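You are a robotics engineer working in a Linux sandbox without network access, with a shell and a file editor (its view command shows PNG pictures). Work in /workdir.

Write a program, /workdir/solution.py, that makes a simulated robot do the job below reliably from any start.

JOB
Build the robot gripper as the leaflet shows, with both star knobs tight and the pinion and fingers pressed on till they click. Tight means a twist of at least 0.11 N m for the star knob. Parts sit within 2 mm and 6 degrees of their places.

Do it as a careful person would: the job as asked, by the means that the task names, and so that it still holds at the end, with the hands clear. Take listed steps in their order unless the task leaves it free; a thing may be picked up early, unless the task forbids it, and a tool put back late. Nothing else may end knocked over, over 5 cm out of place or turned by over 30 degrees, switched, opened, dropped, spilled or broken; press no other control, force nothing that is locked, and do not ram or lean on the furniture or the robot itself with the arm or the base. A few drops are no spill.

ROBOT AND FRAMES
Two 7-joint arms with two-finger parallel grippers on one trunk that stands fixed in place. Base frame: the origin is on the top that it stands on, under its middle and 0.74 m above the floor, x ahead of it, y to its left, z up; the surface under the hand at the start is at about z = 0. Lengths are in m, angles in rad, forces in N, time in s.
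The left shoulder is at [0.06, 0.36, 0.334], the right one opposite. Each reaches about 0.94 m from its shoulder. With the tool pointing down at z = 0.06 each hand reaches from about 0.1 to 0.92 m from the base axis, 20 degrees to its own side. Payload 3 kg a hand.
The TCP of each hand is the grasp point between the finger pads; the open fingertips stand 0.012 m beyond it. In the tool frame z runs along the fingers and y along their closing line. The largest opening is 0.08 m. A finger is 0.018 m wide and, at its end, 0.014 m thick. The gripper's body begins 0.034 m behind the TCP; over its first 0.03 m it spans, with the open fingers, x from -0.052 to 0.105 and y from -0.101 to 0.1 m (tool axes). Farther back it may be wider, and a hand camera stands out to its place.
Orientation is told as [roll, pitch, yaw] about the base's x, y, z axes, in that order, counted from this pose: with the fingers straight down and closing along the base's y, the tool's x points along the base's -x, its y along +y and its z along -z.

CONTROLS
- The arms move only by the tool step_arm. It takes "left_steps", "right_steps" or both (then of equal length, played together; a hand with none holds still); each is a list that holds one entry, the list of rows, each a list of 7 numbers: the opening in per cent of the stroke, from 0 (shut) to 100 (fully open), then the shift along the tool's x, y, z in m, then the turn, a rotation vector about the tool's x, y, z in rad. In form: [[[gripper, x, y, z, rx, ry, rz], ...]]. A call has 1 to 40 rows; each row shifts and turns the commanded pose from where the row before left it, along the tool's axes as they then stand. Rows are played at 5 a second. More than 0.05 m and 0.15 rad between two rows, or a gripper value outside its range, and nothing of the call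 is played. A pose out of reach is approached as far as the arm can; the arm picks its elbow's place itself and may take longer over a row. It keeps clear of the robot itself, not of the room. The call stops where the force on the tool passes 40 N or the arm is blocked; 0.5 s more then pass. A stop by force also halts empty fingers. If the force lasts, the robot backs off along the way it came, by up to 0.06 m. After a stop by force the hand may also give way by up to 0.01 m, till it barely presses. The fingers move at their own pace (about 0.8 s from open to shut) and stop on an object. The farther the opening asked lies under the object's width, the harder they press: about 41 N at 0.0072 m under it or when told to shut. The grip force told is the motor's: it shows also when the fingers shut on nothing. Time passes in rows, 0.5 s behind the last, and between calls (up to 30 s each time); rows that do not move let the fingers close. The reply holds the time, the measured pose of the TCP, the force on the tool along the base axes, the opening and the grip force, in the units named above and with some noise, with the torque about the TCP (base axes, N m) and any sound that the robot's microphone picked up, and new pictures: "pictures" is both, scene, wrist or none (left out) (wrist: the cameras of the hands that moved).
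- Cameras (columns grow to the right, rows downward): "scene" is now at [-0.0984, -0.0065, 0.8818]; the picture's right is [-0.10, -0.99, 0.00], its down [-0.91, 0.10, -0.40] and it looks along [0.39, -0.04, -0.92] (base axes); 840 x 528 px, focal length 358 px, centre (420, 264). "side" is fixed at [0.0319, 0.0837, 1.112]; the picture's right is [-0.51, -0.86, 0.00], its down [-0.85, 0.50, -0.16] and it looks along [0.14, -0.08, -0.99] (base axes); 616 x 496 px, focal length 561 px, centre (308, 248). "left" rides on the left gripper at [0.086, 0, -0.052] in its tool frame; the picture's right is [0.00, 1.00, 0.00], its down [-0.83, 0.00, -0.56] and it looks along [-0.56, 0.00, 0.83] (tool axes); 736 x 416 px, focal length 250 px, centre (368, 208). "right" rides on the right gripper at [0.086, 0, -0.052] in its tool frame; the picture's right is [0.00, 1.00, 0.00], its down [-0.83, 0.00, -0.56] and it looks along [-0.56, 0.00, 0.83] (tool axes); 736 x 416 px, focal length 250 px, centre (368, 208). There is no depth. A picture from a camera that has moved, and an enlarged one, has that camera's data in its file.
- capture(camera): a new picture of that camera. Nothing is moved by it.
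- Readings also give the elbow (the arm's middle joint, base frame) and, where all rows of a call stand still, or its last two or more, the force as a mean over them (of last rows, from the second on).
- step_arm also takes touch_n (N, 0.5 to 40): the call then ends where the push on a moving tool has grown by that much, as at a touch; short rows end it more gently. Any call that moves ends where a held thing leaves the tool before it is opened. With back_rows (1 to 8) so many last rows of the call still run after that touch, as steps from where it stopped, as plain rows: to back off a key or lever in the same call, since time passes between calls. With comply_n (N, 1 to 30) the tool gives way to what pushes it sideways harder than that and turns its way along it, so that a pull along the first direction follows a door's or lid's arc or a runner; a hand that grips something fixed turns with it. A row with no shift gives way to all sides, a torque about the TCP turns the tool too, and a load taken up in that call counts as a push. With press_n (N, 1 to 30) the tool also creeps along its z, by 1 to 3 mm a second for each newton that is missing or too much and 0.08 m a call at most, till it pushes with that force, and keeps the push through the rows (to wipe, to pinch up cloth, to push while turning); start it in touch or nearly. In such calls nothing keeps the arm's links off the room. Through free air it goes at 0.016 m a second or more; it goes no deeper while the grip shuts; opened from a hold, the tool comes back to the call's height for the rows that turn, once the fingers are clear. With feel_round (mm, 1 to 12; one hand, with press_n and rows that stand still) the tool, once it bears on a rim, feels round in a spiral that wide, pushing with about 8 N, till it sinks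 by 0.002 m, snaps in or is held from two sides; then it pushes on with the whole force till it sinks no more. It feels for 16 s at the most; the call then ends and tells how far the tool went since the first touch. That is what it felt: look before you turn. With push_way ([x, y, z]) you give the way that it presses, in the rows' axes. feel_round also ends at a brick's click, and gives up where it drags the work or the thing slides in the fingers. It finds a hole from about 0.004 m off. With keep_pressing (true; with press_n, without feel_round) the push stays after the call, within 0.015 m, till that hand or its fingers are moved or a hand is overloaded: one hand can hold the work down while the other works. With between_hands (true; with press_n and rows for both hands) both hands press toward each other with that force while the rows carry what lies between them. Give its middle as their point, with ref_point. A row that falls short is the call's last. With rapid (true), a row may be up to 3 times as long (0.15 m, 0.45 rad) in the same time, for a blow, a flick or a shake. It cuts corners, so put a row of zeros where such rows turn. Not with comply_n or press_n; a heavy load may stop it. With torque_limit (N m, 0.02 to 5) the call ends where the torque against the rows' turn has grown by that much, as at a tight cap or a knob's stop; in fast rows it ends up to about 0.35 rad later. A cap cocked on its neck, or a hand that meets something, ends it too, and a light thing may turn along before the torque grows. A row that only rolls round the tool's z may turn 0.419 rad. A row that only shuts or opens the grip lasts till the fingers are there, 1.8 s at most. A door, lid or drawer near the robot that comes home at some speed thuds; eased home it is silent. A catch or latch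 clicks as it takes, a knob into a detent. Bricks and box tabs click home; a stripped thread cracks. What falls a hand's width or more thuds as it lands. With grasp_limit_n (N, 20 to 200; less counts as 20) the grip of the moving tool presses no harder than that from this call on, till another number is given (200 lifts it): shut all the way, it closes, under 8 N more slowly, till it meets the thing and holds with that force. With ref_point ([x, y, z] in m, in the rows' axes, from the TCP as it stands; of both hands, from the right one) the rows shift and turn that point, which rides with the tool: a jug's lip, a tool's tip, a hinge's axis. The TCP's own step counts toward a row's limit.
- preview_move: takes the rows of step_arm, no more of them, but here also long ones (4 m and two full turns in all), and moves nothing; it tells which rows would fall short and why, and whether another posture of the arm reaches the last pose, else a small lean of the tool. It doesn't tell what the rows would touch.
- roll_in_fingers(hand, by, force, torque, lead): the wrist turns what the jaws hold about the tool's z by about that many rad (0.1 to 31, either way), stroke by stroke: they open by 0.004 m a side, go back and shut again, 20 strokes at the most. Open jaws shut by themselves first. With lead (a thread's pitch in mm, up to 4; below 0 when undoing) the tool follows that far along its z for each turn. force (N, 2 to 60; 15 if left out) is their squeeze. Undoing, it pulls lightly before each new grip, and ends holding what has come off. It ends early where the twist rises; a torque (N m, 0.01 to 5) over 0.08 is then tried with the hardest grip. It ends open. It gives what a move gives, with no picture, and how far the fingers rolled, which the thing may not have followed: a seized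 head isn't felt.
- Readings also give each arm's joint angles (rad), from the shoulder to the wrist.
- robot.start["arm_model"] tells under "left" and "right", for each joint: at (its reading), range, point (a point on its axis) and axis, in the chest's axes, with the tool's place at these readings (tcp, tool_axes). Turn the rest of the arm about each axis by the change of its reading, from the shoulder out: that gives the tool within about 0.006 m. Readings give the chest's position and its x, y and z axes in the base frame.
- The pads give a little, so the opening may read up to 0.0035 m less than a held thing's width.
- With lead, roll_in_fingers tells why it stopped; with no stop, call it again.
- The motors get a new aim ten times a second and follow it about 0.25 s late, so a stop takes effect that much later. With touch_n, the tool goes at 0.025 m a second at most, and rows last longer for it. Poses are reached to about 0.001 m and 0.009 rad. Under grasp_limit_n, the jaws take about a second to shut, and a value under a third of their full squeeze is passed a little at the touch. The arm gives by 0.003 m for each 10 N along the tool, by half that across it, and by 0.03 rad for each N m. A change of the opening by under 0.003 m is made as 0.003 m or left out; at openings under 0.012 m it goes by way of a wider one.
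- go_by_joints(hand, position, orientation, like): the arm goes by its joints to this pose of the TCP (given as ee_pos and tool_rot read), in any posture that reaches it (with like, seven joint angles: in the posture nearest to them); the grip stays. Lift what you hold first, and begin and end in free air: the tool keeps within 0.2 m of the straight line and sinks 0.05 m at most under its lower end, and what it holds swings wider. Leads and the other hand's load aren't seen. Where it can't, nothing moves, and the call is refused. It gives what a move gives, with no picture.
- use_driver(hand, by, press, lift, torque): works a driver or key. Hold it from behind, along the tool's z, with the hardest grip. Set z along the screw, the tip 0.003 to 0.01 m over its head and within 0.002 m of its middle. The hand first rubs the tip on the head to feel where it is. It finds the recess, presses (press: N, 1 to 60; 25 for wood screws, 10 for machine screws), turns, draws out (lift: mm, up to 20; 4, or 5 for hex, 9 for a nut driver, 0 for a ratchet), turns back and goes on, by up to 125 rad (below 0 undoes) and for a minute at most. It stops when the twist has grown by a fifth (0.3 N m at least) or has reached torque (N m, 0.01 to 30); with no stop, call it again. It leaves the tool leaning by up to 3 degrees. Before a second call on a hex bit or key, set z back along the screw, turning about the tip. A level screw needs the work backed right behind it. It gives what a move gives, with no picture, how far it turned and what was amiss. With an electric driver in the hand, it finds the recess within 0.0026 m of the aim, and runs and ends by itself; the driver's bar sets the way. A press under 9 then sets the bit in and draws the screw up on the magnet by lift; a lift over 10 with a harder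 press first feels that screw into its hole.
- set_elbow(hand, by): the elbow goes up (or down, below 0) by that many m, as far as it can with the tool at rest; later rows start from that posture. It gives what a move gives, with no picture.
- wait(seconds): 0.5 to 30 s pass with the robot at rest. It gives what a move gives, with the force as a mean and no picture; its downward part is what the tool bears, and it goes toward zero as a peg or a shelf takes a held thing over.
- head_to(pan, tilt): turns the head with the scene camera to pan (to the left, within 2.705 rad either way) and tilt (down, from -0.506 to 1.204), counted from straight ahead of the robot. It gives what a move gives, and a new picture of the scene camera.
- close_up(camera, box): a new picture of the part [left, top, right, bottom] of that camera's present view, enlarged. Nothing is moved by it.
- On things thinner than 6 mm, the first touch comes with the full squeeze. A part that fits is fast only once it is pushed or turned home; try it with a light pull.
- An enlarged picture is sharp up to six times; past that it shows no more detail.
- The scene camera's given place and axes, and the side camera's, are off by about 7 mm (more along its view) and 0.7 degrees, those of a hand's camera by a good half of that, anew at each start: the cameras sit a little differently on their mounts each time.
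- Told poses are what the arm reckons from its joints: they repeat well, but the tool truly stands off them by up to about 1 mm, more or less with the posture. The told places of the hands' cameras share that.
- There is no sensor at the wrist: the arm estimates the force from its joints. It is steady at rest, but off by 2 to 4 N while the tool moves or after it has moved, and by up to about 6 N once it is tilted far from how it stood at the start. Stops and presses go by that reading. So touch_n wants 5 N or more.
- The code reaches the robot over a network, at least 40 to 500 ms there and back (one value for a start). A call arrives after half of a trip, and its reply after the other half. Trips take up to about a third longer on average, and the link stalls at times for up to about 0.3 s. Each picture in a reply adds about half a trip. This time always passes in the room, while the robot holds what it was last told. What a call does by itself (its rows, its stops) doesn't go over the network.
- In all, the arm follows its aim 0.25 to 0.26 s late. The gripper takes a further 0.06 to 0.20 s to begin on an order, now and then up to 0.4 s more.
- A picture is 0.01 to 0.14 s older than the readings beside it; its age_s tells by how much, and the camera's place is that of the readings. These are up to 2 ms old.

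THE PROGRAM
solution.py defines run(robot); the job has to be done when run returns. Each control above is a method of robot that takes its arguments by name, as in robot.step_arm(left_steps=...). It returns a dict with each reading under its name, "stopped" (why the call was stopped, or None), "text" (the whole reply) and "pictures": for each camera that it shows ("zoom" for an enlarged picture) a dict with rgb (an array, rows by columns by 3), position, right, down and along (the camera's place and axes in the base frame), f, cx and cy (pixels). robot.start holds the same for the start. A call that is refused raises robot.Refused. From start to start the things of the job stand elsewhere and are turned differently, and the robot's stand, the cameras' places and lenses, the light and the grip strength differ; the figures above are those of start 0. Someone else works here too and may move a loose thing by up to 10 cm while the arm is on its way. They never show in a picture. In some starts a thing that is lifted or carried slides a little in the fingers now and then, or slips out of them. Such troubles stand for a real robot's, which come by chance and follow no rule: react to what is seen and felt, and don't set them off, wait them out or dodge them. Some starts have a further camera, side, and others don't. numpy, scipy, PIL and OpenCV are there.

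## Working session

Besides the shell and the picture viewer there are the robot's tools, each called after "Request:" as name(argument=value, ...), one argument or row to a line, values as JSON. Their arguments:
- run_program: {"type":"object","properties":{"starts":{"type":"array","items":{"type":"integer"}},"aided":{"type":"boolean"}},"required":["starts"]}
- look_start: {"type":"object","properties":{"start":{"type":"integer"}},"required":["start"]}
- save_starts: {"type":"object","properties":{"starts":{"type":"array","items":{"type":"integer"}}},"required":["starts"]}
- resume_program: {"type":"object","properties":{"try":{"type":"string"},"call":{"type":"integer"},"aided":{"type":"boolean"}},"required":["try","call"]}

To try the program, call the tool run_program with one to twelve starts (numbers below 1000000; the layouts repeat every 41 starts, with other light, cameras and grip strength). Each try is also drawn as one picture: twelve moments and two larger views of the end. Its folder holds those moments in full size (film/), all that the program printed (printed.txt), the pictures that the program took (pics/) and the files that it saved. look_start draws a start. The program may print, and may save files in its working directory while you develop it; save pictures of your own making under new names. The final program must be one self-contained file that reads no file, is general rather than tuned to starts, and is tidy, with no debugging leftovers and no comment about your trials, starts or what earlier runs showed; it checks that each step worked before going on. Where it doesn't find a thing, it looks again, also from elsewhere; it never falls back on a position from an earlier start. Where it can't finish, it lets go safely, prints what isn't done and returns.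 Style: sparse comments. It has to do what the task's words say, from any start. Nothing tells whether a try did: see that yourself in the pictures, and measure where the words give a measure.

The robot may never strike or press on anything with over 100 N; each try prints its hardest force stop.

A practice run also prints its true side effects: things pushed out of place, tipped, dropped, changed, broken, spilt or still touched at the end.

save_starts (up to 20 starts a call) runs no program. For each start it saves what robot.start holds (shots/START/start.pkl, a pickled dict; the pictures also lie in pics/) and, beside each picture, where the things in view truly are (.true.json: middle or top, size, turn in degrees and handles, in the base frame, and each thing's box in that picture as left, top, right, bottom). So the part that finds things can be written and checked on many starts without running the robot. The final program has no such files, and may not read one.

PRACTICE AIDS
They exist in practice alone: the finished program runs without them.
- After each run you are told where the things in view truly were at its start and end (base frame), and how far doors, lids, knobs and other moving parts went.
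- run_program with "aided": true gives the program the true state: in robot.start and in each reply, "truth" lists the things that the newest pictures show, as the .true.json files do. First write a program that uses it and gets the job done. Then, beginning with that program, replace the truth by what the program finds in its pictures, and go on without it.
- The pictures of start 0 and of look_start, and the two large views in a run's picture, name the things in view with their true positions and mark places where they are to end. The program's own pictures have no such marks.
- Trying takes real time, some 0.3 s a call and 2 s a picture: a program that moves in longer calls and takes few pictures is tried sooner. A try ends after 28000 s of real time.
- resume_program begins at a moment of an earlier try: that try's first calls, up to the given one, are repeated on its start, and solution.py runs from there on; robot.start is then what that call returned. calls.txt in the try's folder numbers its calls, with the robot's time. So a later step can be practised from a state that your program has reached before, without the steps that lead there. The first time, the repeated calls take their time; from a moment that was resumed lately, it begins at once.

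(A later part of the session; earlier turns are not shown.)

```bash
cd /workdir && cat src/00_head.py src/15_parts.py src/30_kin.py src/35_balls.py src/40_space.py
```

```text
"""Builds the robot gripper kit. Part frames and models are in mm, everything else in m."""
import itertools
import math
from collections import namedtuple
from functools import partial

import cv2
import numpy as np
from scipy.sparse.csgraph import dijkstra
from scipy.spatial import ConvexHull
from scipy.spatial.distance import cdist
from scipy.spatial.transform import Rotation

MM = 0.001
PI = math.pi
X, Y, Z = np.eye(3)
UP = Z
DOWN = np.diag([-1.0, 1.0, -1.0])
HANDS = ("left", "right")


# ---------------------------------------------------------------- poses

def pose(p=(0, 0, 0), R=None):
    T = np.eye(4)
    T[:3, 3] = p
    if R is not None:
        T[:3, :3] = R
    return T


def turn(v):
    return cv2.Rodrigues(np.array(v, float))[0]


def rotvec(R):
    return Rotation.from_matrix(R).as_rotvec()


def rz(a):
    return turn((0, 0, a))


def at(x=0.0, y=0.0, z=0.0, yaw=0.0):
    return pose(np.array([x, y, z]) * MM, rz(yaw))


def inv(T):
    return pose(-T[:3, :3].T @ T[:3, 3], T[:3, :3].T)


def put(T, P):
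    return np.asarray(P) @ T[:3, :3].T + T[:3, 3]


def nudge(T, d):
    """Shifts and turns T along its own axes."""
    return T @ pose(d[:3], turn(d[3:]))


def offset(A, B):
    """The nudge that takes A to B."""
    D = inv(A) @ B
    return np.r_[D[:3, 3], rotvec(D[:3, :3])]


def lifted(T, h):
    return pose(UP * h) @ T


def heading(T):
    return math.atan2(T[1, 0], T[0, 0])


def wrap(a, period=2 * PI):
    return (a + period / 2) % period - period / 2


def unit(v):
    return v / np.maximum(np.linalg.norm(v, axis=-1, keepdims=True), 1e-12)


def dist(a, b=0.0):
    return float(np.linalg.norm(np.asarray(a) - b))


def body_shape():
    s = Shape(1.5).add(block(-74, 74, -28, 28, 1.3, 30, r=7))
    s.add(block(-30.3, 10.3, -10.3, 10.3, 3.6, 30, -1.2), hole=True)
    s.add(block(-48.4, -38.9, -10.3, 10.3, 30, 35, 1.2)).add(block(21.9, 48.4, -10.3, 10.3, 30, 35, 1.2))
    for F in (at(), at(yaw=PI)):
        s.add(block(-52, 52, 24.27, 28, 30, 37, 1.2), frame=F).add(block(48.3, 52, -24.3, 24.3, 30, 37, 1.2), frame=F)
        s.add(lathe(64, 0, [(2.5, 30), (2.5, 58.5), (1.5, 60)], 16), frame=F, mute=(1, 2))
    return s.done()


def servo_shape():
    s = Shape().add(block(-20, 20, -10, 10, 0.6, 33.1, 0.6, 1.5)).add(block(-27, 27, -9, 9, 26, 28, r=2.2))
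    s.add(lathe(10, 0, [(6.1, 33), (6.1, 33.9)]), mute=(0,))
    s.add(lathe(10, 0, [(3, 34), (3, 40), (2.12, 40.9)], 24), mute=(0,))
    s.add(block(-20.1, 20.1, -10.1, 10.1, 11.6, 24.7, r=1.5), solid=False, ribs=False)
    for x, y in itertools.product((-24.05, 24.05), (-5, 5)):
        s.add(lathe(x, y, [(1.92, 28), (1.92, 28.05)], 16), solid=False, mute=(0,), ribs=False)
    return s.done()


def pinion_shape():
    def tooth(root, waist, tip, z):
        half = np.array([[13.3, tip, z], [11.65, waist, z], [10.1, root, z]])
        return np.vstack([half, half[::-1] * [1, -1, 1]])

    s = Shape().add(lathe(0, 0, [(10.1, 0), (10.1, 8)]), mute=(0,), ribs=False)
    s.add(lathe(0, 0, [(3.06, 0), (3.06, 8)]), hole=True, mute=(0,), ribs=False)
    for k in range(16):
        s.add([tooth(1.19, 1.14, 0.35, 0), tooth(1.19, 1.14, 0.35, 6.4), tooth(0.39, 0.39, 0.15, 8)],
              frame=at(yaw=k * PI / 8), mute=(1,))
    return s.done()


def rack_shape():
    def tooth(root, tip, z):
        return np.array([[tip, 8.25, z], [-tip, 8.25, z], [-root, 5.1, z], [root, 5.1, z]])

    s = Shape().add(block(-36, 36, -5.1, 5.1, 0.5, 17)).add(block(24, 36, -3.5, 3.5, 17, 23.9))
    s.add(block(25.5, 34.5, -3.5, 3.5, 23.9, 35.9, 1.1))
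    for k in range(14):
        s.add([tooth(1.9, 0.44, 0.5), tooth(1.9, 0.44, 15.6), tooth(0.66, 0.1, 17.2)],
              frame=at((k - 6.5) * 1.5 * PI), mute=(1,))
    return s.done()


def spacer_shape():
    s = Shape().add(lathe(0, 0, [(6, 0.45), (6, 17.7), (5.7, 18)], 48), mute=(1,))
    return s.add(lathe(0, 0, [(2.85, 0), (2.85, 17.16), (3.69, 18)]), hole=True, mute=(0,), ribs=False).done()


def cover_shape():
    s = Shape(1.5).add(block(-74, 74, -28, 28, 0.05, 5, r=7))
    for F in (at(), at(yaw=PI)):
        s.add(lathe(64, 0, [(2.84, 0), (2.84, 4.2), (3.65, 5)], 24), hole=True, ribs=False, mute=(0,), frame=F)
        s.add(block(10.5, 49.6, -23, -15.1, 0, 5, -0.84), hole=True, mute=(0,), frame=F)
    return s.done()


def knob_shape():
    def star(valley, flank, spread, peak, z):
        a = (np.arange(6)[:, None] * PI / 3 + [-PI / 6, -spread, 0, spread]).ravel()
        r = np.tile([valley, flank, peak, flank], 6)
        return np.c_[r * np.cos(a), r * np.sin(a), z + 0 * a]

    s = Shape().add([star(8.48, 9.23, 0.315, 10.49, 4.2), star(8.48, 9.23, 0.315, 10.49, 12.4),
                     star(8.3, 9.43, 0.258, 9.83, 13)], solid=False, mute=(1,))
    s.add(lathe(0, 0, [(8.2, 4.2), (8.2, 12.95)], 12), mute=(0, 1), ribs=False)
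    s.add(lathe(0, 0, [(6, 0), (6, 4.2)], 12), mute=(0, 1), ribs=False)
    return s.add(lathe(0, 0, [(2.8, 0), (2.8, 12.43), (3.37, 13)]), hole=True, mute=(0,), ribs=False).done()


def finger_shape():
    s = Shape().add(block(-8.5, 8.5, -8, 26.5, 0, 16, 0.8)).add(block(-4, 4, -7, 7, 16, 56, 1.4))
    socket = pose((0, 19 * MM, 0), turn((0, PI, 0)))
    return s.add(block(-4.62, 4.62, -3.63, 3.63, -12, 0, -1.04), hole=True, frame=socket).done()


def tip_shape():
    s = Shape().add(block(-7.33, 7.33, -10.3, 10.3, 0, 28, 1.45, 2.6))
    return s.add(block(-4.2, 4.2, -7.2, 7.2, -24, 0, -1.0), hole=True, frame=pose(R=turn((0, PI, 0)))).done()


SHAPES = {"body": body_shape(), "servo": servo_shape(), "pinion": pinion_shape(), "rack": rack_shape(),
          "spacer": spacer_shape(), "cover": cover_shape(), "knob": knob_shape(), "finger": finger_shape(),
          "tip": tip_shape()}

JAW = (Shape(3).add([rect(-9.3, 9.3, 0.2, 16, -4.5), rect(-9.3, 9.3, 0.2, 14.5, 12.3)])
       .add([rect(-10, 10, 10, 29, -40), rect(-10, 10, 14, 28, -20), rect(-9.3, 9.3, 8, 16, -4.5)]).done())
BULK = {"body": [(-74, 74, -28, 28, 0, 37), (61.5, 66.5, -2.5, 2.5, 37, 60), (-66.5, -61.5, -2.5, 2.5, 37, 60)],
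        "servo": [(-27, 27, -10, 10, 0, 34), (7, 13, -3, 3, 34, 41)],
        "pinion": [(-12.5, 12.5, -12.5, 12.5, 0, 8)],
        "rack": [(-36, 36, -5.1, 8.3, 0, 17), (24, 36, -3.5, 3.5, 17, 36)],
        "spacer": [(-6, 6, -6, 6, 0, 18)],
        "cover": [(-74, 74, -28, 28, 0, 5)],
        "knob": [(-10, 10, -10, 10, 0, 13)],
        "finger": [(-8.5, 8.5, -8, 26.5, 0, 16), (-4, 4, -7, 7, 16, 56)],
        "tip": [(-7.4, 7.4, -10.3, 10.3, 0, 28)]}
SPINS = {"pinion": 16, "spacer": 16, "knob": 6, "tip": 2, "cover": 2}
SIDES = {"servo": (Y, -Y, X, -X, -Z), "pinion": (X + Y / 5, -Z), "rack": (Y, -Y, -Z), "spacer": (X,), "knob": (Y, -Z),
         "finger": (X, -X, Y, -Y), "tip": (X, Y, -Z)}


def grounded(shape, T, height=0.0):
    """T, raised or lowered till the shape's lowest corner is at that height."""
    return lifted(T, height - put(T, shape.corners)[:, 2].min())


def rests(kind):
    """The poses in which a part can lie on the table, upright first."""
    shape, bulk = SHAPES[kind], np.array(BULK[kind]).reshape(-1, 3, 2) * MM
    centre = np.average(bulk.mean(2), 0, np.diff(bulk).prod((1, 2)))
    hull = planes(shape.corners)
    feet = centre - (hull[:, :3] @ centre + hull[:, 3])[:, None] * hull[:, :3]
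    stable = hull[(feet @ hull[:, :3].T + hull[:, 3]).max(1) < 1e-6]
    found = [at(z=12), at()] if kind == "cover" else [at()]
    for side in SIDES.get(kind, ()):
        *down, height = stable[(stable[:, :3] @ side).argmin()]
        found.append(pose(-height * UP, Rotation.align_vectors([-UP], [down])[0].as_matrix()))
    return found


RESTS = {kind: rests(kind) for kind in SHAPES}

# ---------------------------------------------------------------- the arms

DH = [(0, 0.334, 0), (0, 0, -PI / 2), (0, 0.316, PI / 2), (0.0825, 0, PI / 2),
      (-0.0825, 0.384, -PI / 2), (0, 0, PI / 2), (0.088, 0, PI / 2)]
FLANGE = {"left": at(z=207.2, yaw=-3 * PI / 4), "right": at(z=207.2, yaw=3 * PI / 4)}
FOOT = {"left": np.array([0.06, 0.36, 0.0]), "right": np.array([0.06, -0.36, 0.0])}
SIGN = {"left": np.array([-1, 1, -1, -1, -1, -1, -1]), "right": np.array([1, 1, 1, -1, 1, -1, 1])}
ZERO = {"left": np.array([0, 0, 0, 0, 0, PI, -PI / 4]), "right": np.array([0, 0, 0, 0, 0, PI, PI / 4])}
LOW = np.array([-2.862, -1.728, -2.862, -3.037, -2.862, 0.018, -2.862])
HIGH = np.array([2.862, 1.728, 2.862, -0.105, 2.862, 3.717, 2.862])
FULL_STROKE = 5.5


def joint_frame(k, q):
    a, d, alpha = DH[k]
    c, s, ca, sa = np.cos(q), np.sin(q), math.cos(alpha), math.sin(alpha)
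    T = np.zeros(np.shape(q) + (4, 4))
    T[..., 0, 0], T[..., 0, 1], T[..., 0, 3] = c, -s, a
    T[..., 1, 0], T[..., 1, 1], T[..., 1, 2], T[..., 1, 3] = s * ca, c * ca, -sa, -sa * d
    T[..., 2, 0], T[..., 2, 1], T[..., 2, 2], T[..., 2, 3] = s * sa, c * sa, ca, ca * d
    T[..., 3, 3] = 1
    return T


def chain(hand, Q):
    """The frames of links 1 to 7 and of the tool, for postures Q."""
    frames = [pose(FOOT[hand])]
    for k in range(7):
        frames.append(frames[-1] @ joint_frame(k, np.asarray(Q)[..., k]))
    return frames[1:] + [frames[-1] @ FLANGE[hand]]


def postures(hand, T, q7=np.linspace(-2.8, 2.8, 113), margin=0.03):
    """All postures that reach the tool pose T, one family member for each angle of the last joint."""
    T6 = T @ inv(FLANGE[hand]) @ np.linalg.inv(joint_frame(6, q7))
    w = T6[:, :3, 3] - FOOT[hand] - [0, 0, DH[0][1]]
    upper, fore = math.hypot(0.316, 0.0825), math.hypot(0.384, 0.0825)
    with np.errstate(invalid="ignore"):
        q4 = np.arccos((upper ** 2 + fore ** 2 - (w ** 2).sum(1)) / (2 * upper * fore))
        q4 -= PI + math.atan2(0.0825, 0.316) + math.atan2(0.0825, 0.384)
        # The shoulder as seen from links 5 and 6.
        sx = 0.0825 - 0.0825 * np.cos(q4) - 0.316 * np.sin(q4)
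        sz = -0.384 - 0.316 * np.cos(q4) + 0.0825 * np.sin(q4)
        v = -np.einsum("nji,nj->ni", T6[:, :3, :3], w)
        q5 = np.arcsin(v[:, 2] / sx)
    found = []
    for a5 in (q5, wrap(PI - q5)):
        q6 = (np.arctan2(sz, sx * np.cos(a5)) - np.arctan2(v[:, 1], v[:, 0]) + 1) % (2 * PI) - 1
        R3 = (T6[:, :3, :3] @ np.swapaxes(joint_frame(3, q4) @ joint_frame(4, a5) @ joint_frame(5, q6), 1, 2)[:, :3, :3])
        for s in (1, -1):
            q1 = np.arctan2(s * R3[:, 1, 2], s * R3[:, 0, 2])
            q3 = np.arctan2(s * R3[:, 2, 1], -s * R3[:, 2, 0])
            found.append(np.c_[q1, s * np.arccos(np.clip(R3[:, 2, 2], -1, 1)), q3, q4, a5, q6, q7])
    Q = np.vstack(found)
    return Q[((Q > LOW + margin) & (Q < HIGH - margin)).all(1)]


def apart(hand, a, b):
    """How far the joints stand apart in two postures, at the most."""
    return np.linalg.norm((np.array(chain(hand, a)) - chain(hand, b))[:, :3, 3], axis=1).max()


def nearest(hand, T, q):
    """The posture for T that is most like q, in a list that is empty if there is none."""
    family = postures(hand, T)
    return list(family[np.argsort(np.linalg.norm(family - q, axis=1))[:1]])



def beads(n, a, b, r):
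    return [(*p, r) for p in np.linspace(a, b, n)]


LINKS = [np.array(b) * MM for b in (
    beads(3, (0, 0, -170), (0, 0, -60), 58) + beads(2, (0, 0, 0), (0, -70, 0), 61),
    beads(2, (0, 0, 0), (0, 0, 70), 61) + beads(3, (0, -60, 0), (0, -170, 0), 59),
    beads(2, (0, 0, -100), (30, 20, -50), 60) + beads(2, (82, 0, 0), (82, 55, 0), 58),
    beads(2, (0, 0, 0), (0, 0, 55), 58) + beads(2, (-55, 50, 20), (-82, 100, 0), 60),
    beads(2, (0, 0, -225), (0, 35, -185), 57) + beads(4, (0, 72, -145), (0, 92, -50), 38)
    + beads(2, (0, 25, 0), (0, 75, 0), 56),
    beads(2, (0, 0, 5), (44, 8, 8), 53) + beads(2, (88, -12, 0), (88, 36, 0), 48),
    [(0, 0, 75, 48), (42, 42, 82, 32), (-42, -42, 82, 32)])]
LINK_BALLS = {"right": LINKS,
              "left": [b * ([1, 1, -1, 1] if k % 2 else [1, -1, 1, 1]) for k, b in enumerate(LINKS)]}
PALM_BALLS = np.array(beads(11, (0, -84, -52), (0, 84, -52), 19) + beads(8, (0, -80, -76), (0, 80, -76), 24)
                      + beads(6, (0, -74, -98), (0, 74, -98), 29)
                      + beads(2, (-41, 0, -55), (-41, 0, -74), 19) + [(92, 0, -70, 23), (62, 0, -92, 22), (38, 0, -104, 22)]) * MM
JAW_BALLS = np.array([(x, y, 8, 4) for x in (-5.3, 0, 5.3) for y in (3.8, 10.2)]
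                     + [(-2.5, 7.5, 0, 7.5), (2.5, 7.5, 0, 7.5), (0, 15, -11, 9.5), (0, 19, -25, 11)]) * MM
# The room that the robot keeps free around each arm's foot.
BASE_BALLS = {hand: np.array([(62, y, z, 99) for z in (20, 65, 107)] + [(-10, y, 40, 110)]) * MM
              for hand, y in zip(HANDS, (354.5, -354.5))}


def carried(T, balls):
    """Balls (x, y, z, r) that ride with the frames T, in the base frame."""
    P = balls[:, :3] @ np.swapaxes(T[..., :3, :3], -1, -2) + T[..., None, :3, 3]
    return np.concatenate([P, np.broadcast_to(balls[:, 3:], P.shape[:-1] + (1,))], -1)


def hand_balls(opening):
    jaw = JAW_BALLS + [0, opening / 2, 0, 0]
    return np.vstack([PALM_BALLS, jaw, jaw * [1, -1, 1, 1]])


def arm_balls(hand, Q, tool):
    return [carried(F, b) for F, b in zip(chain(hand, Q), LINK_BALLS[hand] + [tool])]


# ---------------------------------------------------------------- keeping clear

def box(T, x0, x1, y0, y1, z0, z1):
    """A box in the frame T, as its own frame and half its size."""
    low, high = np.array([x0, y0, z0]) * MM, np.array([x1, y1, z1]) * MM
    return T @ pose((low + high) / 2), (high - low) / 2


def filling(boxes):
    """Balls that cover these boxes."""
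    balls = []
    for T, half in boxes:
        r = max(half.min(), 5 * MM)
        axes = [np.linspace(-1, 1, math.ceil(1.5 * max(h - r, 0) / r) + 1) * max(h - r, 0) for h in half]
        balls += [(*put(T, p), 1.2 * r) for p in itertools.product(*axes)]
    return np.array(balls).reshape(-1, 4)


def clearance(boxes, P):
    """The distance from the points P to the nearest box."""
    return np.min([np.linalg.norm(np.maximum(np.abs(put(inv(T), P)) - half, 0), axis=-1) for T, half in boxes], 0)


def ball_gap(A, B):
    d = (A[..., :3] ** 2).sum(-1)[..., None] + (B[..., :3] ** 2).sum(-1)[..., None, :]
    d -= 2 * A[..., :3] @ np.swapaxes(B[..., :3], -1, -2)
    return (np.sqrt(np.maximum(d, 0)) - A[..., 3:] - B[..., None, :, 3]).min((-1, -2))


def strain(hand, Q):
    """How awkward the postures Q are."""
    slack = np.minimum(Q - LOW, HIGH - Q)
    return (0.25 * Q[..., 2] ** 2 + 0.2 * Q[..., 4] ** 2 + 0.1 * Q[..., 0] ** 2 + 0.01 * Q[..., 6] ** 2
            + (np.maximum(0.35 - slack, 0) ** 2).sum(-1) * 8 + np.maximum(Q[..., 3] + 0.9, 0) ** 2 * 6)


def tightness(room):
    return 2 * max(1 - room / 0.015, 0) ** 2


class Space:
    """The room around one arm whose tool fills the given balls, and has to stay away from the barred poses."""

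    def __init__(self, hand, tool, boxes, balls, barred):
        self.hand, self.tool, self.balls, self.barred = hand, tool, balls, barred
        frames = np.array([inv(T) for T, _ in boxes])
        self.axes, self.origin = frames[:, :3, :3].reshape(-1, 3), frames[:, :3, 3].ravel()
        self.half = np.concatenate([half for _, half in boxes])
        self.base = BASE_BALLS[hand]

    def gap(self, B):
        q = (np.abs(B[..., :3] @ self.axes.T + self.origin) - self.half).reshape(B.shape[:-1] + (-1, 3))
        gap = (np.sqrt((np.maximum(q, 0) ** 2).sum(-1).min(-1)) - B[..., 3]).min(-1)
        floor = (B[..., 2] - B[..., 3]).min(-1) + 0.5 * MM
        return np.where(floor < 0, floor, np.minimum(gap, ball_gap(B, self.balls)))

    def tool_room(self, poses):
        B = carried(np.asarray(poses), self.tool)
        return np.minimum(self.gap(B), ball_gap(B, self.base))

    def arm_room(self, Q):
        links = arm_balls(self.hand, Q, self.tool)
        wrist = np.concatenate(links[4:], -2)
        own = np.min([ball_gap(wrist, self.base), ball_gap(wrist, np.concatenate(links[:2], -2)) - 25 * MM,
                      ball_gap(links[7], links[4][..., :5, :])], 0)
        return np.minimum(own, self.gap(np.concatenate(links[1:7], -2) + [0, 0, 0, 10 * MM]))

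    def room(self, Q):
        return np.minimum(self.arm_room(Q), self.tool_room(chain(self.hand, Q)[7]))

    def stance(self, poses):
        """The cost and first posture of the best way to pass through these tool poses, or None."""
        families = [postures(self.hand, T, margin=0.05) for T in poses]
        gaps = [offset(T, B) for T in poses for B in self.barred]
        if not all(len(f) for f in families) or any(dist(d[:3]) < 0.015 and dist(d[3:]) < 0.25 for d in gaps):
            return None
        order = np.argsort(strain(self.hand, families[-1]))
        for some in (order[:12], order[12::3]):
            steps = [families[-1][some]]
            cost = np.zeros(len(some))
            for family in families[-2::-1]:
                d = np.linalg.norm(steps[-1][:, None] - family, axis=2)
                cost += np.where(d.min(1) < 0.8, 0, np.inf)
                steps.append(family[d.argmin(1)])
            Q = np.array(steps)
            if len(some):
                room = self.arm_room(Q).min(0)
                cost += strain(self.hand, Q).max(0) + np.where(room > 0, np.maximum(1 - room / 0.03, 0) ** 2, np.inf)
                if cost.min() < np.inf:
                    return float(cost.min()), Q[-1, cost.argmin()]
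        return None

    def lane(self, T, back):
        """The cost and first posture of a straight move that ends at T and begins that far back, or None."""
        path = [pose(back * k) @ T for k in np.linspace(1, 0, 6)]
        room = self.tool_room(path).min()
        stance = room > MM and self.stance([path[0], path[-1]])
        return (stance[0] + tightness(room), stance[1]) if stance else None

    def free_roll(self, q):
        """How far the hand can roll back and forth about its own axis."""
        rolls = np.linspace(-6, 6, 121)
        Q = q + rolls[:, None] * np.eye(7)[6]
        blocked = rolls[(np.abs(Q[:, 6]) > FULL_STROKE / 2) | (self.room(Q) < 6 * MM)]
        return min(blocked[blocked < 0].max() + 0.1, 0), max(blocked[blocked > 0].min() - 0.1, 0)

    def hubs(self, ends):
        """Postures to pass by: spread over the table with the tool down, and around both ends."""
        rng = np.random.default_rng(0)
        folds = [(-0.75, -2.75), (-0.3, -2.5), (0.1, -2.3), (-0.45, -2.15), (0.15, -1.8), (-0.9, -2.4)]
        nodes = [(q1, q2, 0, q4, 0, q2 - q4, q7) for q1 in np.arange(-2, 2.1, 0.5) for q2, q4 in folds
                 for q7 in (ends[0][6], ends[1][6], (ends[0][6] + ends[1][6]) / 2)]
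        for q in ends:
            T = chain(self.hand, q)[7]
            for shift in [(0, 0, 0.05), (0, 0, 0.12), (0, 0, 0.22), (0.1, 0, 0.05), (-0.1, 0, 0.1), (0.15, 0, 0.15)]:
                nodes += nearest(self.hand, pose(shift) @ T, q)
            nodes += list(q + rng.normal(0, 0.25, (25, 7)))
        Q = np.clip(nodes, LOW + 0.05, HIGH - 0.05)
        return Q[(self.room(Q) > 0.02) & (chain(self.hand, Q)[7][:, 2, 3] > 0.1)]

    def route(self, q0, q1):
        """Postures to go by from q0 to q1 with room to spare, or None."""
        room = np.minimum(self.room(np.array([q0, q1])) - MM, 0.015)

        def passable(a, b):
            Q = np.linspace(a, b, 3 + int(np.abs(a - b) @ [30, 30, 25, 25, 15, 12, 8]))
            near = [np.linalg.norm(Q - q, axis=1) for q in (q0, q1)]
            need = np.minimum(0.015, np.minimum(room[0] + 0.03 * near[0], room[1] + 0.03 * near[1]))
            height = chain(self.hand, Q)[7][:, 2, 3]
            return (height.min() > min(height[0], height[-1], 0.1) - 0.02
                    and all((self.room(Q[k::4]) > need[k::4]).all() for k in (2, 0, 1, 3) if k < len(Q)))

        if passable(q0, q1):
            return [q1]
        nodes = np.vstack([q0, q1, self.hubs((q0, q1))])
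        places = chain(self.hand, nodes)[7][:, :3, 3]
        cost = 0.3 + cdist(nodes * [1, 1, 1, 1, 0.6, 0.6, 0.3], nodes * [1, 1, 1, 1, 0.6, 0.6, 0.3]) + 2 * cdist(places, places)
        cost[0, 1] = cost[1, 0] = np.inf
        known = set()
        for _ in range(700):
            before = dijkstra(cost, indices=1, return_predecessors=True)[1]
            if before[0] < 0:
                break
            path = [0]
            while path[-1] != 1:
                path.append(before[path[-1]])
            for a, b in zip(path, path[1:]):
                if (a, b) not in known and not passable(nodes[a], nodes[b]):
                    cost[a, b] = cost[b, a] = np.inf
                    break
                known.add((a, b))
            else:
                return list(nodes[path[1:]])
        return None
```

```bash
cd /workdir && cat src/60_rig.py src/70_handling.py src/75_plan.py
```

```text
# ---------------------------------------------------------------- the table and the two arms

PARKED = {hand: np.array([0.7 * s, -0.45, 0, -2.35, 0, 1.4, -0.8 * s]) for hand, s in zip(HANDS, (1, -1))}
MAST = ([box(at(yaw=k * PI / 4), -49, 49, -20, 20, 0, 60) for k in range(4)]
        + [box(at(), -34, 34, -34, 34, 60, 84), box(at(), -110, 75, -25, 25, 84, 107),
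           box(pose((0, 0, 0.104), turn((0, -0.11, 0))), -40, 16, -22, 22, 0, 900), box(at(), -200, -20, -70, 70, 780, 1000)])
FENCES = [box(at(), 735, 1200, -1500, 1500, 0, 1200), box(at(), -600, 800, 790, 1200, 0, 1200)]


class Thing:
    """A part of the kit. Its source is the wide picture that showed it, till it has been seen from close by."""

    def __init__(self, kind, T, merit=1.0, source=None):
        self.kind, self.shape, self.T, self.merit, self.source = kind, SHAPES[kind], T, merit, source
        self.members = [(kind, np.eye(4))]

    def boxes(self, T=None):
        T = self.T if T is None else T
        return [box(T @ seat, *b) for kind, seat in self.members for b in BULK[kind]]

    def points(self, T=None):
        corners = list(itertools.product(*zip(self.shape.low, self.shape.high)))
        return put(self.T if T is None else T, corners)

    @property
    def middle(self):
        return put(self.T, self.shape.middle)

    @property
    def upright(self):
        return self.T[2, 2] > 0.98

    @property
    def spin(self):
        """How far to look for its heading."""
        return 0 if self.kind == "spacer" and self.upright else 0.06

    def set_member(self, n, kind, seat):
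        self.members[n:n + 1] = [(kind, seat)]
        self.shape = merged([(SHAPES[k], S) for k, S in self.members])

    def drop_member(self):
        self.members.pop()
        self.set_member(0, *self.members[0])


class Clutter:
    kind = "clutter"

    def __init__(self, T, size, source=None):
        self.T, self.size, self.source = T, np.array(size), source

    def boxes(self):
        return [(lifted(self.T, self.size[2] / 2), self.size / 2)]


class Rig:
    def __init__(self, robot):
        self.link = Link(robot)
        self.arms = [Arm(self.link, hand) for hand in HANDS]
        self.things, self.bulky, self.clutter = [], [], []

    def other(self, arm):
        return self.arms[arm is self.arms[0]]

    def everything(self, skip=()):
        return [t for t in self.things + self.bulky + self.clutter if t not in skip]

    def space(self, arm, opening, skip=(), beside=None, load=np.zeros((0, 4))):
        """The room for an arm with that opening and load, beside the other arm's balls (parked, if not given)."""
        other = self.other(arm).hand
        beside = arm_balls(other, PARKED[other], hand_balls(0.08)) if beside is None else beside
        balls = np.vstack([np.vstack(beside) + [0, 0, 0, 25 * MM], BASE_BALLS[other]])
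        boxes = MAST + FENCES + [b for t in self.everything(skip) for b in t.boxes()]
        return Space(arm.hand, np.vstack([hand_balls(min(opening, 0.08)), load]), boxes, balls, arm.barred)

    def travel(self, arm, q):
        other = self.other(arm)
        load = filling(arm.load.boxes(arm.hold) if arm.load else [])
        route = self.space(arm, arm.width, (), arm_balls(other.hand, other.q, hand_balls(other.width)), load).route(arm.q, q)
        if route is None:
            raise Trouble(f"the {arm.hand} arm finds no free way")
        for via in route:
            pieces = math.ceil((np.abs(via - arm.q) / [1.0, 1.0, 1.2, 1.2, 1.6, 1.6, 6]).max())
            for step in np.linspace(arm.q, via, pieces + 1)[1:]:
                if arm.swing(step)["stopped"]:
                    raise Trouble(f"the {arm.hand} arm was stopped on its way")
                if apart(arm.hand, arm.q, step) > 0.08:
                    raise Trouble(f"the {arm.hand} arm took another posture")

    def park(self, arm):
        if dist(arm.q, PARKED[arm.hand]) > 0.2:
            self.travel(arm, PARKED[arm.hand])

    def engage(self, arm, q):
        self.park(self.other(arm))
        self.travel(arm, q)

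    def effort(self, arm, q):
        """The cost of bringing an arm to that posture."""
        other = self.other(arm)
        return 0.12 * dist(arm.q, q) + 0.3 * (dist(other.q, PARKED[other.hand]) > 0.2)

    def viewpoints(self, arm, P, height, yaws=np.arange(12) * PI / 6):
        """(cost, posture, heading) for upright poses of the hand from which its camera sees P."""
        space, found = self.space(arm, arm.width), []
        for yaw in yaws:
            T = pose(P + UP * height, rz(yaw) @ DOWN) @ pose((0.35 * height - 0.07, 0, 0))
            stance = space.tool_room(T) > 0.02 and space.stance([T])
            if stance:
                found.append((*stance, yaw))
        return found


# ---------------------------------------------------------------- taking parts up and setting them down

RISE = 0.07
HOME = np.array([0.33, 0.0, 0.0])
Grip = namedtuple("Grip", "T width cost put rest", defaults=(0.0, np.eye(4), np.eye(4)))
Pick = namedtuple("Pick", "cost arm thing T grip back q")

# The point, closing line and width for turning a part over or moving it aside.
PINCHES = {"body": [((x, 0, 35), Y, 56) for x in (0, 25, -25)],
           "servo": [((0, 0, 24), Y, 20), ((0, 0, 27), X, 54)],
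           "pinion": [((0, 0, 4), rz(PI / 16) @ Y, 26.2)],
           "rack": [((0, 0, 9), X, 72), ((30, 0, 31), X, 9), ((30, 0, 31), Y, 7), ((0, 1.6, 9), Y, 13.4), ((-28, 1.6, 9), Y, 13.4)],
           "spacer": [((0, 0, 13.5), Y, 12)],
           "cover": [((x, 0, 10), Y, 56) for x in (0, 25, -25, 50, -50)],
           "knob": [((0, 0, 8.6), X, 21), ((0, 0, 8.6), Y, 18.4)],
           "finger": [((0, 0, 42), Y, 14), ((0, 0, 42), X, 8), ((0, 19, 8), Z, 16), ((0, 9.2, 8), Y, 34.5)],
           "tip": [((0, 0, 14), X, 14.7), ((0, 0, 14), Y, 20.6)]}
LEANS = list(itertools.product((0, 15, -15, 25, -25, 35, -35, 45, -45, 55, -55, 65, -65), (0, 7, -7, 14, -14), [0]))
FLIPS = list(itertools.product(range(-55, 56, 4), [0], (0, 6, 12)))


def pad_height(T, width):
    """How high the jaws' lowest corner is over the table."""
    return T[2, 3] + 12.3 * MM * T[2, 2] - 9.3 * MM * abs(T[2, 0]) - (width / 2 + 0.02) * abs(T[2, 1])


def regrips(kind, T):
    """Grips by which a part that lies as in T can be set down the same way up, or more upright."""
    shape, up, found = SHAPES[kind], T[2, :3], []
    bulk = [box(at(), *b) for b in BULK[kind]]
    for (point, axis, width), rest in itertools.product(PINCHES[kind], RESTS[kind][kind == "cover":]):
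        goal = rest[2, :3]
        plain = up @ goal > 0.98
        if max(abs(axis @ up), abs(axis @ goal)) > 0.3 or not (plain or goal[2] > up[2] + 0.5) or up @ goal < -0.5:
            continue
        rest = pose(-put(rest, shape.middle) * [1, 1, 0]) @ rest
        for (tilt, roll, short), y in itertools.product(np.radians(LEANS if plain else FLIPS), (axis, -axis)):
            z = -turn(y * tilt) @ unit(up - y * (y @ up))
            G = pose(np.array(point) * MM, turn(np.cross(y, up) * roll) @ np.c_[np.cross(y, z), y, z])
            leaning = grounded(shape, rest @ pose(R=turn(y * short * np.sign(np.cross(up, goal) @ y))))
            for S in (T, leaning):
                G[:3, 3] += unit(S[2, :3] - y * (y @ S[2, :3])) * max(1.5 * MM - pad_height(S @ G, width * MM), 0)
            palms = carried(np.array([T @ G, leaning @ G, G]), PALM_BALLS)
            room = (palms[:2, :, 2] - PALM_BALLS[:, 3]).min()
            # Each pad has to meet the part well inside its own edges.
            pads = put(G, [(0, s * (width / 2 - 1) * MM, z * MM) for s in (1, -1) for z in (0, 5, 10)])
            if (room > 2 * MM and (clearance(bulk, palms[2, :, :3]) > PALM_BALLS[:, 3] + MM).all()
                    and clearance(bulk, pads).reshape(2, 3).min(1).max() < 3 * MM):
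                cost = abs(tilt) * plain + 15 * abs(roll) + 6 * short + max(1 - room / 0.01, 0)
                found.append(Grip(G, width * MM, cost + abs(point[0]) / 100 + abs(axis @ X) * 0.3, leaning, rest))
    return found


class Handler(Scout):
    def picks(self, thing, T, choices, enough=8):
        """Some ways to take the thing from the pose T by these (cost, arm, grip), the best first."""
        spins, spaces, options, found = SPINS.get(thing.kind, 1) if abs(T[2, 2]) > 0.98 else 1, {}, [], []
        T = lifted(T, max(-put(T, thing.shape.corners)[:, 2].min(), 0))
        for (cost, arm, grip), spin in itertools.product(choices, range(spins)):
            S = T @ at(yaw=2 * PI * spin / spins)
            G = lifted(S @ grip.T, max(MM - pad_height(S @ grip.T, grip.width), 0))
            spaces.setdefault((arm, grip.width), []).append((cost + grip.cost, S, G, grip))
        for (arm, width), group in spaces.items():
            space = self.space(arm, width + 12 * MM, [thing])
            rooms = space.tool_room([G for _, _, G, _ in group])
            options += [(cost + tightness(room), arm, space, *rest) for room, (cost, *rest) in zip(rooms, group) if room > MM]
        for _, arm, space, S, G, grip in sorted(options, key=lambda o: o[0])[:40 * enough]:
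            if sum(pick.arm is arm for pick in found) < enough:
                for cost, back, q in itertools.islice(self.ways_out(arm, space, thing, S, G), 1):
                    cost += min(c for c, a, g in choices if a is arm and g is grip) + grip.cost + self.effort(arm, q)
                    found.append(Pick(cost, arm, thing, S, grip._replace(T=inv(S) @ G), back, q))
        return sorted(found, key=lambda p: p.cost)

    def ways_out(self, arm, space, thing, T, G):
        """Yields (cost, way, posture) for straight ways up from a grip, from whose end the thing is in view."""
        if not len(postures(arm.hand, G)):
            return
        load = filling(thing.boxes(T))
        for slant in (0, 0.6, -0.6, 1.05, -1.05):
            back = turn(G[:3, 1] * slant) @ UP * (RISE + 0.025 * abs(slant))
            x, y, z = put(inv(pose(back) @ G @ CAMERA), put(T, thing.shape.middle))
            if abs(x) < z and abs(y) < 0.65 * z and space.gap(carried(pose(back), load)) > 0:
                lane = space.lane(G, back)
                if lane:
                    yield lane[0] + abs(slant), back, lane[1]

    def crowding(self, thing, places):
        """What it costs to have the thing at these (x, y, heading), among the other things."""
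        long = thing.kind in ("body", "cover")
        ways = np.c_[np.cos(places[:, 2]), np.sin(places[:, 2]), 0 * places[:, 2]]
        spine = (places * [1, 1, 0] + UP * 0.01)[:, None] + ways[:, None] * np.linspace(-0.05, 0.05, 5)[:, None] * long
        cost = np.zeros(len(places))
        for other in self.everything([thing]):
            gap = clearance(other.boxes(), spine).min(1) - (0.032 if long else thing.shape.radius)
            reach = 0.11 if other.kind in ("body", "finger", "leaflet", "carton") else 0.06
            cost += np.where(gap > 0.012, 2 * np.maximum(1 - gap / reach, 0) ** 2, np.inf)
        return cost

    def free_places(self, thing):
        """(cost, frame) for some free places on the table."""
        places = np.array(list(itertools.product(np.arange(0.2, 0.47, 0.02), np.arange(-0.4, 0.41, 0.02),
                                                 np.arange(12) * PI / 6)))
        away = np.linalg.norm(places[:, :2] - HOME[:2], axis=1)
        if thing.kind == "body":
            cost = 60 * away ** 2 + 0.6 * np.cos(places[:, 2]) ** 2
        else:
            cost = 4 * away ** 2 + np.linalg.norm(places[:, :2] - thing.middle[:2], axis=1)
        cost += self.crowding(thing, places)
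        found = []
        while len(found) < 72 and cost.min() < np.inf:
            x, y, yaw = places[cost.argmin()]
            found.append((cost.min(), pose((x, y, 0), rz(yaw))))
            cost[(np.abs(places - (x, y, yaw)) < (0.07, 0.07, 0.1)).all(1)] = np.inf
        return found

    def berths(self, arm, thing, grip, places):
        """(cost, frame, posture) for those places at which a thing in that grip can be set down."""
        space = self.space(arm, grip.width + 12 * MM, [thing])
        lanes = [(cost, F, space.lane(self.landing(F, grip, grip.T), UP * RISE)) for cost, F in places]
        return [(cost + lane[0], F, lane[1]) for cost, F, lane in lanes if lane]

    @staticmethod
    def landing(frame, grip, G):
        T = frame @ grip.put @ G
        return lifted(T, max(MM - pad_height(T, grip.width), 0))

    def plan_shift(self, thing, prospect):
        """The best (pick, frame, posture) to move a thing to a pose whose prospect is not None."""
        grips, places, options, plans, prospects = regrips(thing.kind, thing.T), self.free_places(thing), [], [], {}
        for arm, rises in itertools.product(self.arms, (True, False)):
            choices = [(0, arm, grip) for grip in grips if (grip.rest[2, 2] > thing.T[2, 2] + 0.3) == rises]
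            for pick in self.picks(thing, thing.T, choices)[:4 if rises else 2]:
                options += [(pick.cost + cost + 0.12 * dist(pick.q, q) + 3 * (1 - pick.grip.rest[2, 2]), pick, F, q)
                            for cost, F, q in self.berths(arm, thing, pick.grip, places)]
        for cost, pick, F, q in sorted(options, key=lambda o: o[0]):
            key = (F @ pick.grip.rest).tobytes()
            if key not in prospects:
                prospects[key] = prospect(F @ pick.grip.rest)
            if prospects[key] is not None:
                plans.append((cost + prospects[key], pick, F, q))
            if len(plans) > 4 or len(prospects) > 40:
                break
        note("  shift", thing.kind, len(grips), len(options), len(prospects), [round(p[0], 1) for p in plans])  #DEV
        return min(plans, key=lambda p: p[0])[1:] if plans else None

    def shift(self, thing, prospect):
        """Turns or moves a thing, and tells whether it found a way to try."""
        plan = self.plan_shift(thing, prospect)
        if plan and self.take(plan[0]):
            self.put_down(plan[0].arm, plan[0].grip, *plan[1:])
        return bool(plan)

    def take(self, pick):
        """Goes over a thing and takes it, unless a close look shows that the pick doesn't suit it."""
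        arm, thing = pick.arm, pick.thing
        self.calibrate(arm)
        arm.jaws(pick.grip.width + 12 * MM)
        self.engage(arm, pick.q)
        steep = self.identify(arm, thing)
        self.glance(arm)
        for again in self.picks(thing, thing.T, [(0, arm, pick.grip)], 16) if thing.T[2, :3] @ pick.T[2, :3] > 0.98 else ():
            way = offset(arm.T, pose(again.back) @ again.T @ again.grip.T)
            if dist(way[:3]) < 0.04 and dist(way[3:]) < 0.6 and apart(arm.hand, again.q, arm.q) < 0.2:
                thing.T = again.T
                self.grasp(again, steep)
                return True
        return False

    def grasp(self, pick, steep):
        arm, thing, grip = pick.arm, pick.thing, pick.grip
        goal = thing.T @ grip.T
        top = pose(0.85 * pick.back) @ goal
        arm.play(arm.line(arm.aim, top, 0.02) + arm.line(top, goal, 0.005), touch_n=12)
        if dist(arm.T[:3, 3], goal[:3, 3]) > 3 * MM:
            arm.barred.append(goal)
            raise Trouble(f"something is in the way next to the {thing.kind}")
        low = arm.look(thing.points(), 0.004)
        thing.T, _ = triangulate(steep, low, thing.shape, thing.T, thing.spin)
        snap("low_" + thing.kind, low, [(thing.shape, thing.T)])  #DEV
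        aside = ((thing.T @ grip.T)[:3, 3] - arm.T[:3, 3]) * [1, 1, 0]
        if dist(aside) > 1.5 * MM:
            arm.glide(pose(aside) @ arm.aim, 0.005)
        if not arm.shut(grip.width):
            raise Trouble(f"the jaws didn't get hold of the {thing.kind}")
        view = arm.look(thing.points(), 0.004)
        T, quality = slide(view, thing.shape, thing.T, 0.0025, thing.spin, sink=0)
        snap("shut_" + thing.kind, view, [(thing.shape, T)])  #DEV
        note("  shut", thing.kind, arm.width, round(quality, 2), mm(offset(thing.T, T)), "hold", mm(offset(inv(grip.T), inv(view.tool) @ T)))  #DEV
        if thing.kind == "cover" and T[2, 3] > 6 * MM:
            self.clutter.append(Clutter(lifted(T, -T[2, 3]), (0.072, 0.072, 0.012)))
        self.things.remove(thing)
        arm.load, arm.hold, arm.grip = thing, inv(view.tool) @ (T if quality > 0.15 else thing.T), grip
        arm.glide(pose(pick.back) @ arm.aim)

    def has_slid(self, arm):
        """Whether a picture shows the held part elsewhere in the jaws than it was."""
        shape = merged([(arm.load.shape, arm.hold)])
        view = arm.look(arm.load.points(arm.T @ arm.hold), 0.006)
        view.screens.pop()
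        _, still = refine([view], shape, view.tool, np.full(6, 1e-6))
        T, moved = locate(view, shape, view.tool, (0.003, 0, 0.006, 0, 0.12, 0), (0.003, 0.0005, 0.006, 0.003, 0.12, 0.01))
        before, after = (view.project(put(S, shape.P)) for S in (view.tool, T))
        slip = np.linalg.norm(after - before, axis=1).mean() / view.scale(put(T, shape.middle))
        snap("held_" + arm.load.kind, view, [(shape, T)])  #DEV
        note("  held", arm.load.kind, round(still, 2), round(moved, 2), mm(slip), mm(offset(view.tool, T)), "w", arm.width)  #DEV
        return moved > still + 0.05 and slip > 0.6 * MM

    def let_go(self, arm, spare):
        width, arm.load, arm.aim = arm.grip.width, None, arm.T
        arm.jaws(width + spare)

    def put_down(self, arm, grip, frame, q):
        thing = arm.load
        self.engage(arm, q)
        goal = self.landing(frame, grip, inv(arm.hold))
        top, near = lifted(goal, RISE - 0.01), lifted(goal, 8 * MM)
        arm.play(arm.line(arm.aim, top, 0.02) + arm.line(top, near, 0.005), touch_n=10)
        arm.glide(lifted(goal, -2 * MM), 0.001, touch_n=6)
        note("  put", thing.kind, mm(offset(goal, arm.T)), "height", mm(arm.T[2, 3] - goal[2, 3]), arm.read("contact_force"))  #DEV
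        if arm.T[2, 3] - goal[2, 3] > 0.012:
            self.clutter.append(Clutter(frame, (0.04, 0.04, 0.03)))
            raise Trouble(f"something is in the way under the {thing.kind}")
        thing.T = frame @ grip.rest
        self.things.append(thing)
        self.let_go(arm, 12 * MM)
        arm.rise(RISE)

    def put_aside(self, arm):
        """Sets what an arm holds on a free place."""
        arm.load.T = arm.T @ arm.hold
        berths = self.berths(arm, arm.load, arm.grip, self.free_places(arm.load))
        if not berths:
            raise Trouble(f"there is no free place for the {arm.load.kind}")
        _, frame, q = min(berths, key=lambda b: b[0] + self.effort(arm, b[2]))
        self.put_down(arm, arm.grip, frame, q)


# ---------------------------------------------------------------- the leaflet's steps and the ways to do them

def from_above(x, y, z, width, yaws=(0,)):
    return [Grip(at(x, y, z, yaw) @ pose(R=DOWN), width * MM) for yaw in yaws]


# Each part's seat in the body's frame, and the step whose part carries it.
Step = namedtuple("Step", "kind seat parent", defaults=(0,))
STEPS = [Step("body", at()), Step("servo", at(-10, 0, 4)), Step("pinion", at(0, 0, 38)),
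         Step("rack", at(0, -19, 30)), Step("rack", at(0, 19, 30, PI)),
         Step("spacer", at(64, 0, 30)), Step("spacer", at(-64, 0, 30)), Step("cover", at(0, 0, 48)),
         Step("knob", at(64, 0, 53)), Step("knob", at(-64, 0, 53)),
         Step("finger", at(30, 0, 54, PI), 3), Step("finger", at(-30, 0, 54), 4),
         Step("tip", at(30, 0, 86, PI), 10), Step("tip", at(-30, 0, 86), 11)]

# Heights over the seat in mm: where the part meets the work, how far the hand lowers it, and below which it is in.
Fit = namedtuple("Fit", "grips meets lowest inside touch")
FITS = {"servo": Fit(from_above(0, 0, 38, 20, (0, PI)), 27, 8.5, 11, 12),
        "pinion": Fit(from_above(0, 0, 13, 26.2, [PI / 16]), 8, -1, 4.5, 8),
        "rack": Fit(from_above(30, 0, 30.5, 7, (0, PI)), 16, -0.5, 2.5, 12),
        "spacer": Fit(from_above(0, 0, 20, 12), 30, 0.5, 3, 12),
        "cover": Fit(from_above(0, 0, 10, 56), 18, 0, 2.5, 12),
        "knob": Fit(from_above(0, 0, 17, 18.4), 7, 2, 6.5, 5),
        "finger": Fit(from_above(0, 0, 28.6, 14, (0, PI)), 12, -1, 8, 10),
        "tip": Fit(from_above(0, 0, 22, 20.6) + from_above(0, 0, 22, 14.7, [PI / 2]), 24, -1, 19, 12)}

# Where the shut fingertips press a part home.
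THUMBS = {"servo": from_above(-8, 0, 45.4, 0, (0, PI)), "pinion": from_above(0, 0, 20.3, 0),
          "finger": from_above(0, 20, 28.3, 0, (PI / 2, -PI / 2)), "tip": from_above(0, 0, 40.3, 0, (0, PI / 2))}

Way = namedtuple("Way", "cost arm grip seat q")


class Planner(Handler):
    def used_by(self, n):
        """The things that are off the table by step n."""
        return [t for t in self.things if t.kind in {s.kind for s in STEPS[:n]} - {STEPS[n].kind}]

    def way_in(self, n, T, arm, grip):
        """The best way for a hand with that grip down to a seat of a body at T, or None."""
        kind, spins, found = STEPS[n].kind, SPINS.get(STEPS[n].kind, 1), []
        space = self.space(arm, grip.width + 8 * MM, self.used_by(n))
        for spin in range(0, spins, math.ceil(spins / 8)):
            seat = STEPS[n].seat @ at(yaw=2 * PI * spin / spins)
            lane = space.lane(T @ seat @ grip.T, UP * (FITS[kind].meets + 50) * MM)
            stroke = FULL_STROKE
            if lane and kind == "knob":
                stroke = space.free_roll(nearest(arm.hand, T @ seat @ grip.T, lane[1])[0])[1]
            if lane and stroke > 2:
                found.append(Way(lane[0] + 0.4 * (FULL_STROKE - stroke) + self.effort(arm, lane[1]), arm, grip, seat, lane[1]))
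        return min(found, key=lambda way: way.cost, default=None)

    def ways_in(self, n, T, grips):
        return [way for way in (self.way_in(n, T, arm, grip) for arm in self.arms for grip in grips) if way]

    def site_cost(self, T):
        """How awkward the worst of the remaining steps is with the body at T; None if one can't be done."""
        worst = 0.0
        for n in range(len(self.body.members), len(STEPS)):
            costs = [way.cost for way in self.ways_in(n, T, FITS[STEPS[n].kind].grips)]
            if not costs:
                return None
            worst = max(worst, min(costs))
        return worst

    def move_body(self):
        if len(self.body.members) > 10 or not self.shift(self.body, self.site_cost):
            raise Trouble("there is no way to bring the body to a better place")

    def prospect(self, thing, choices, T):
        """The cost of going on with a thing once it lies at T, or None."""
        if T[2, 2] < 0.98:
            choices = [(2, arm, grip) for grip in regrips(thing.kind, T) if grip.rest[2, 2] > T[2, 2] + 0.3
                       for arm in self.arms]
        return min((pick.cost for pick in self.picks(thing, T, choices, 2)), default=None)

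    def make_room(self, thing):
        """Looks closer at a thing that no hand gets to, or else moves a neighbour away."""
        for arm in self.hover(thing.middle, 0.12, 1) if thing.source else ():
            self.calibrate(arm) if not arm.calibrated else self.identify(arm, thing)
            return self.glance(arm)
        gaps = {t: clearance(t.boxes(), thing.middle) for t in self.things if t not in (thing, self.body)}
        for other in sorted((t for t in gaps if gaps[t] < 0.13), key=gaps.get):
            if self.shift(other, lambda T: 0.0 if dist(T[:3, 3], thing.middle) > 0.15 else None):
                return
        if clearance(self.body.boxes(), thing.middle) > 0.13:
            raise Trouble(f"no hand gets to the {thing.kind}")
        self.move_body()

    def fetch(self, n):
        """Takes a part for step n in a grip that suits its seat, and gives the arm that has it."""
        kind = STEPS[n].kind
        for _ in range(10):
            choices = [way[:3] for way in self.ways_in(n, self.body.T, FITS[kind].grips)]
            things = [t for t in self.loose(kind) if t.merit > 0.45] or self.loose(kind)
            picks = [pick for t in things if t.upright for pick in self.picks(t, t.T, choices)]
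            if not choices:
                self.move_body()
            elif not things:
                self.search(kind)
            elif picks:
                pick = min(picks, key=lambda p: p.cost)
                if self.take(pick):
                    return pick.arm
            elif not any(self.shift(t, partial(self.prospect, t, choices)) for t in things):
                self.make_room(max(things, key=lambda t: t.source is not None))
        raise Trouble(f"no way was found to take a {kind}")
```

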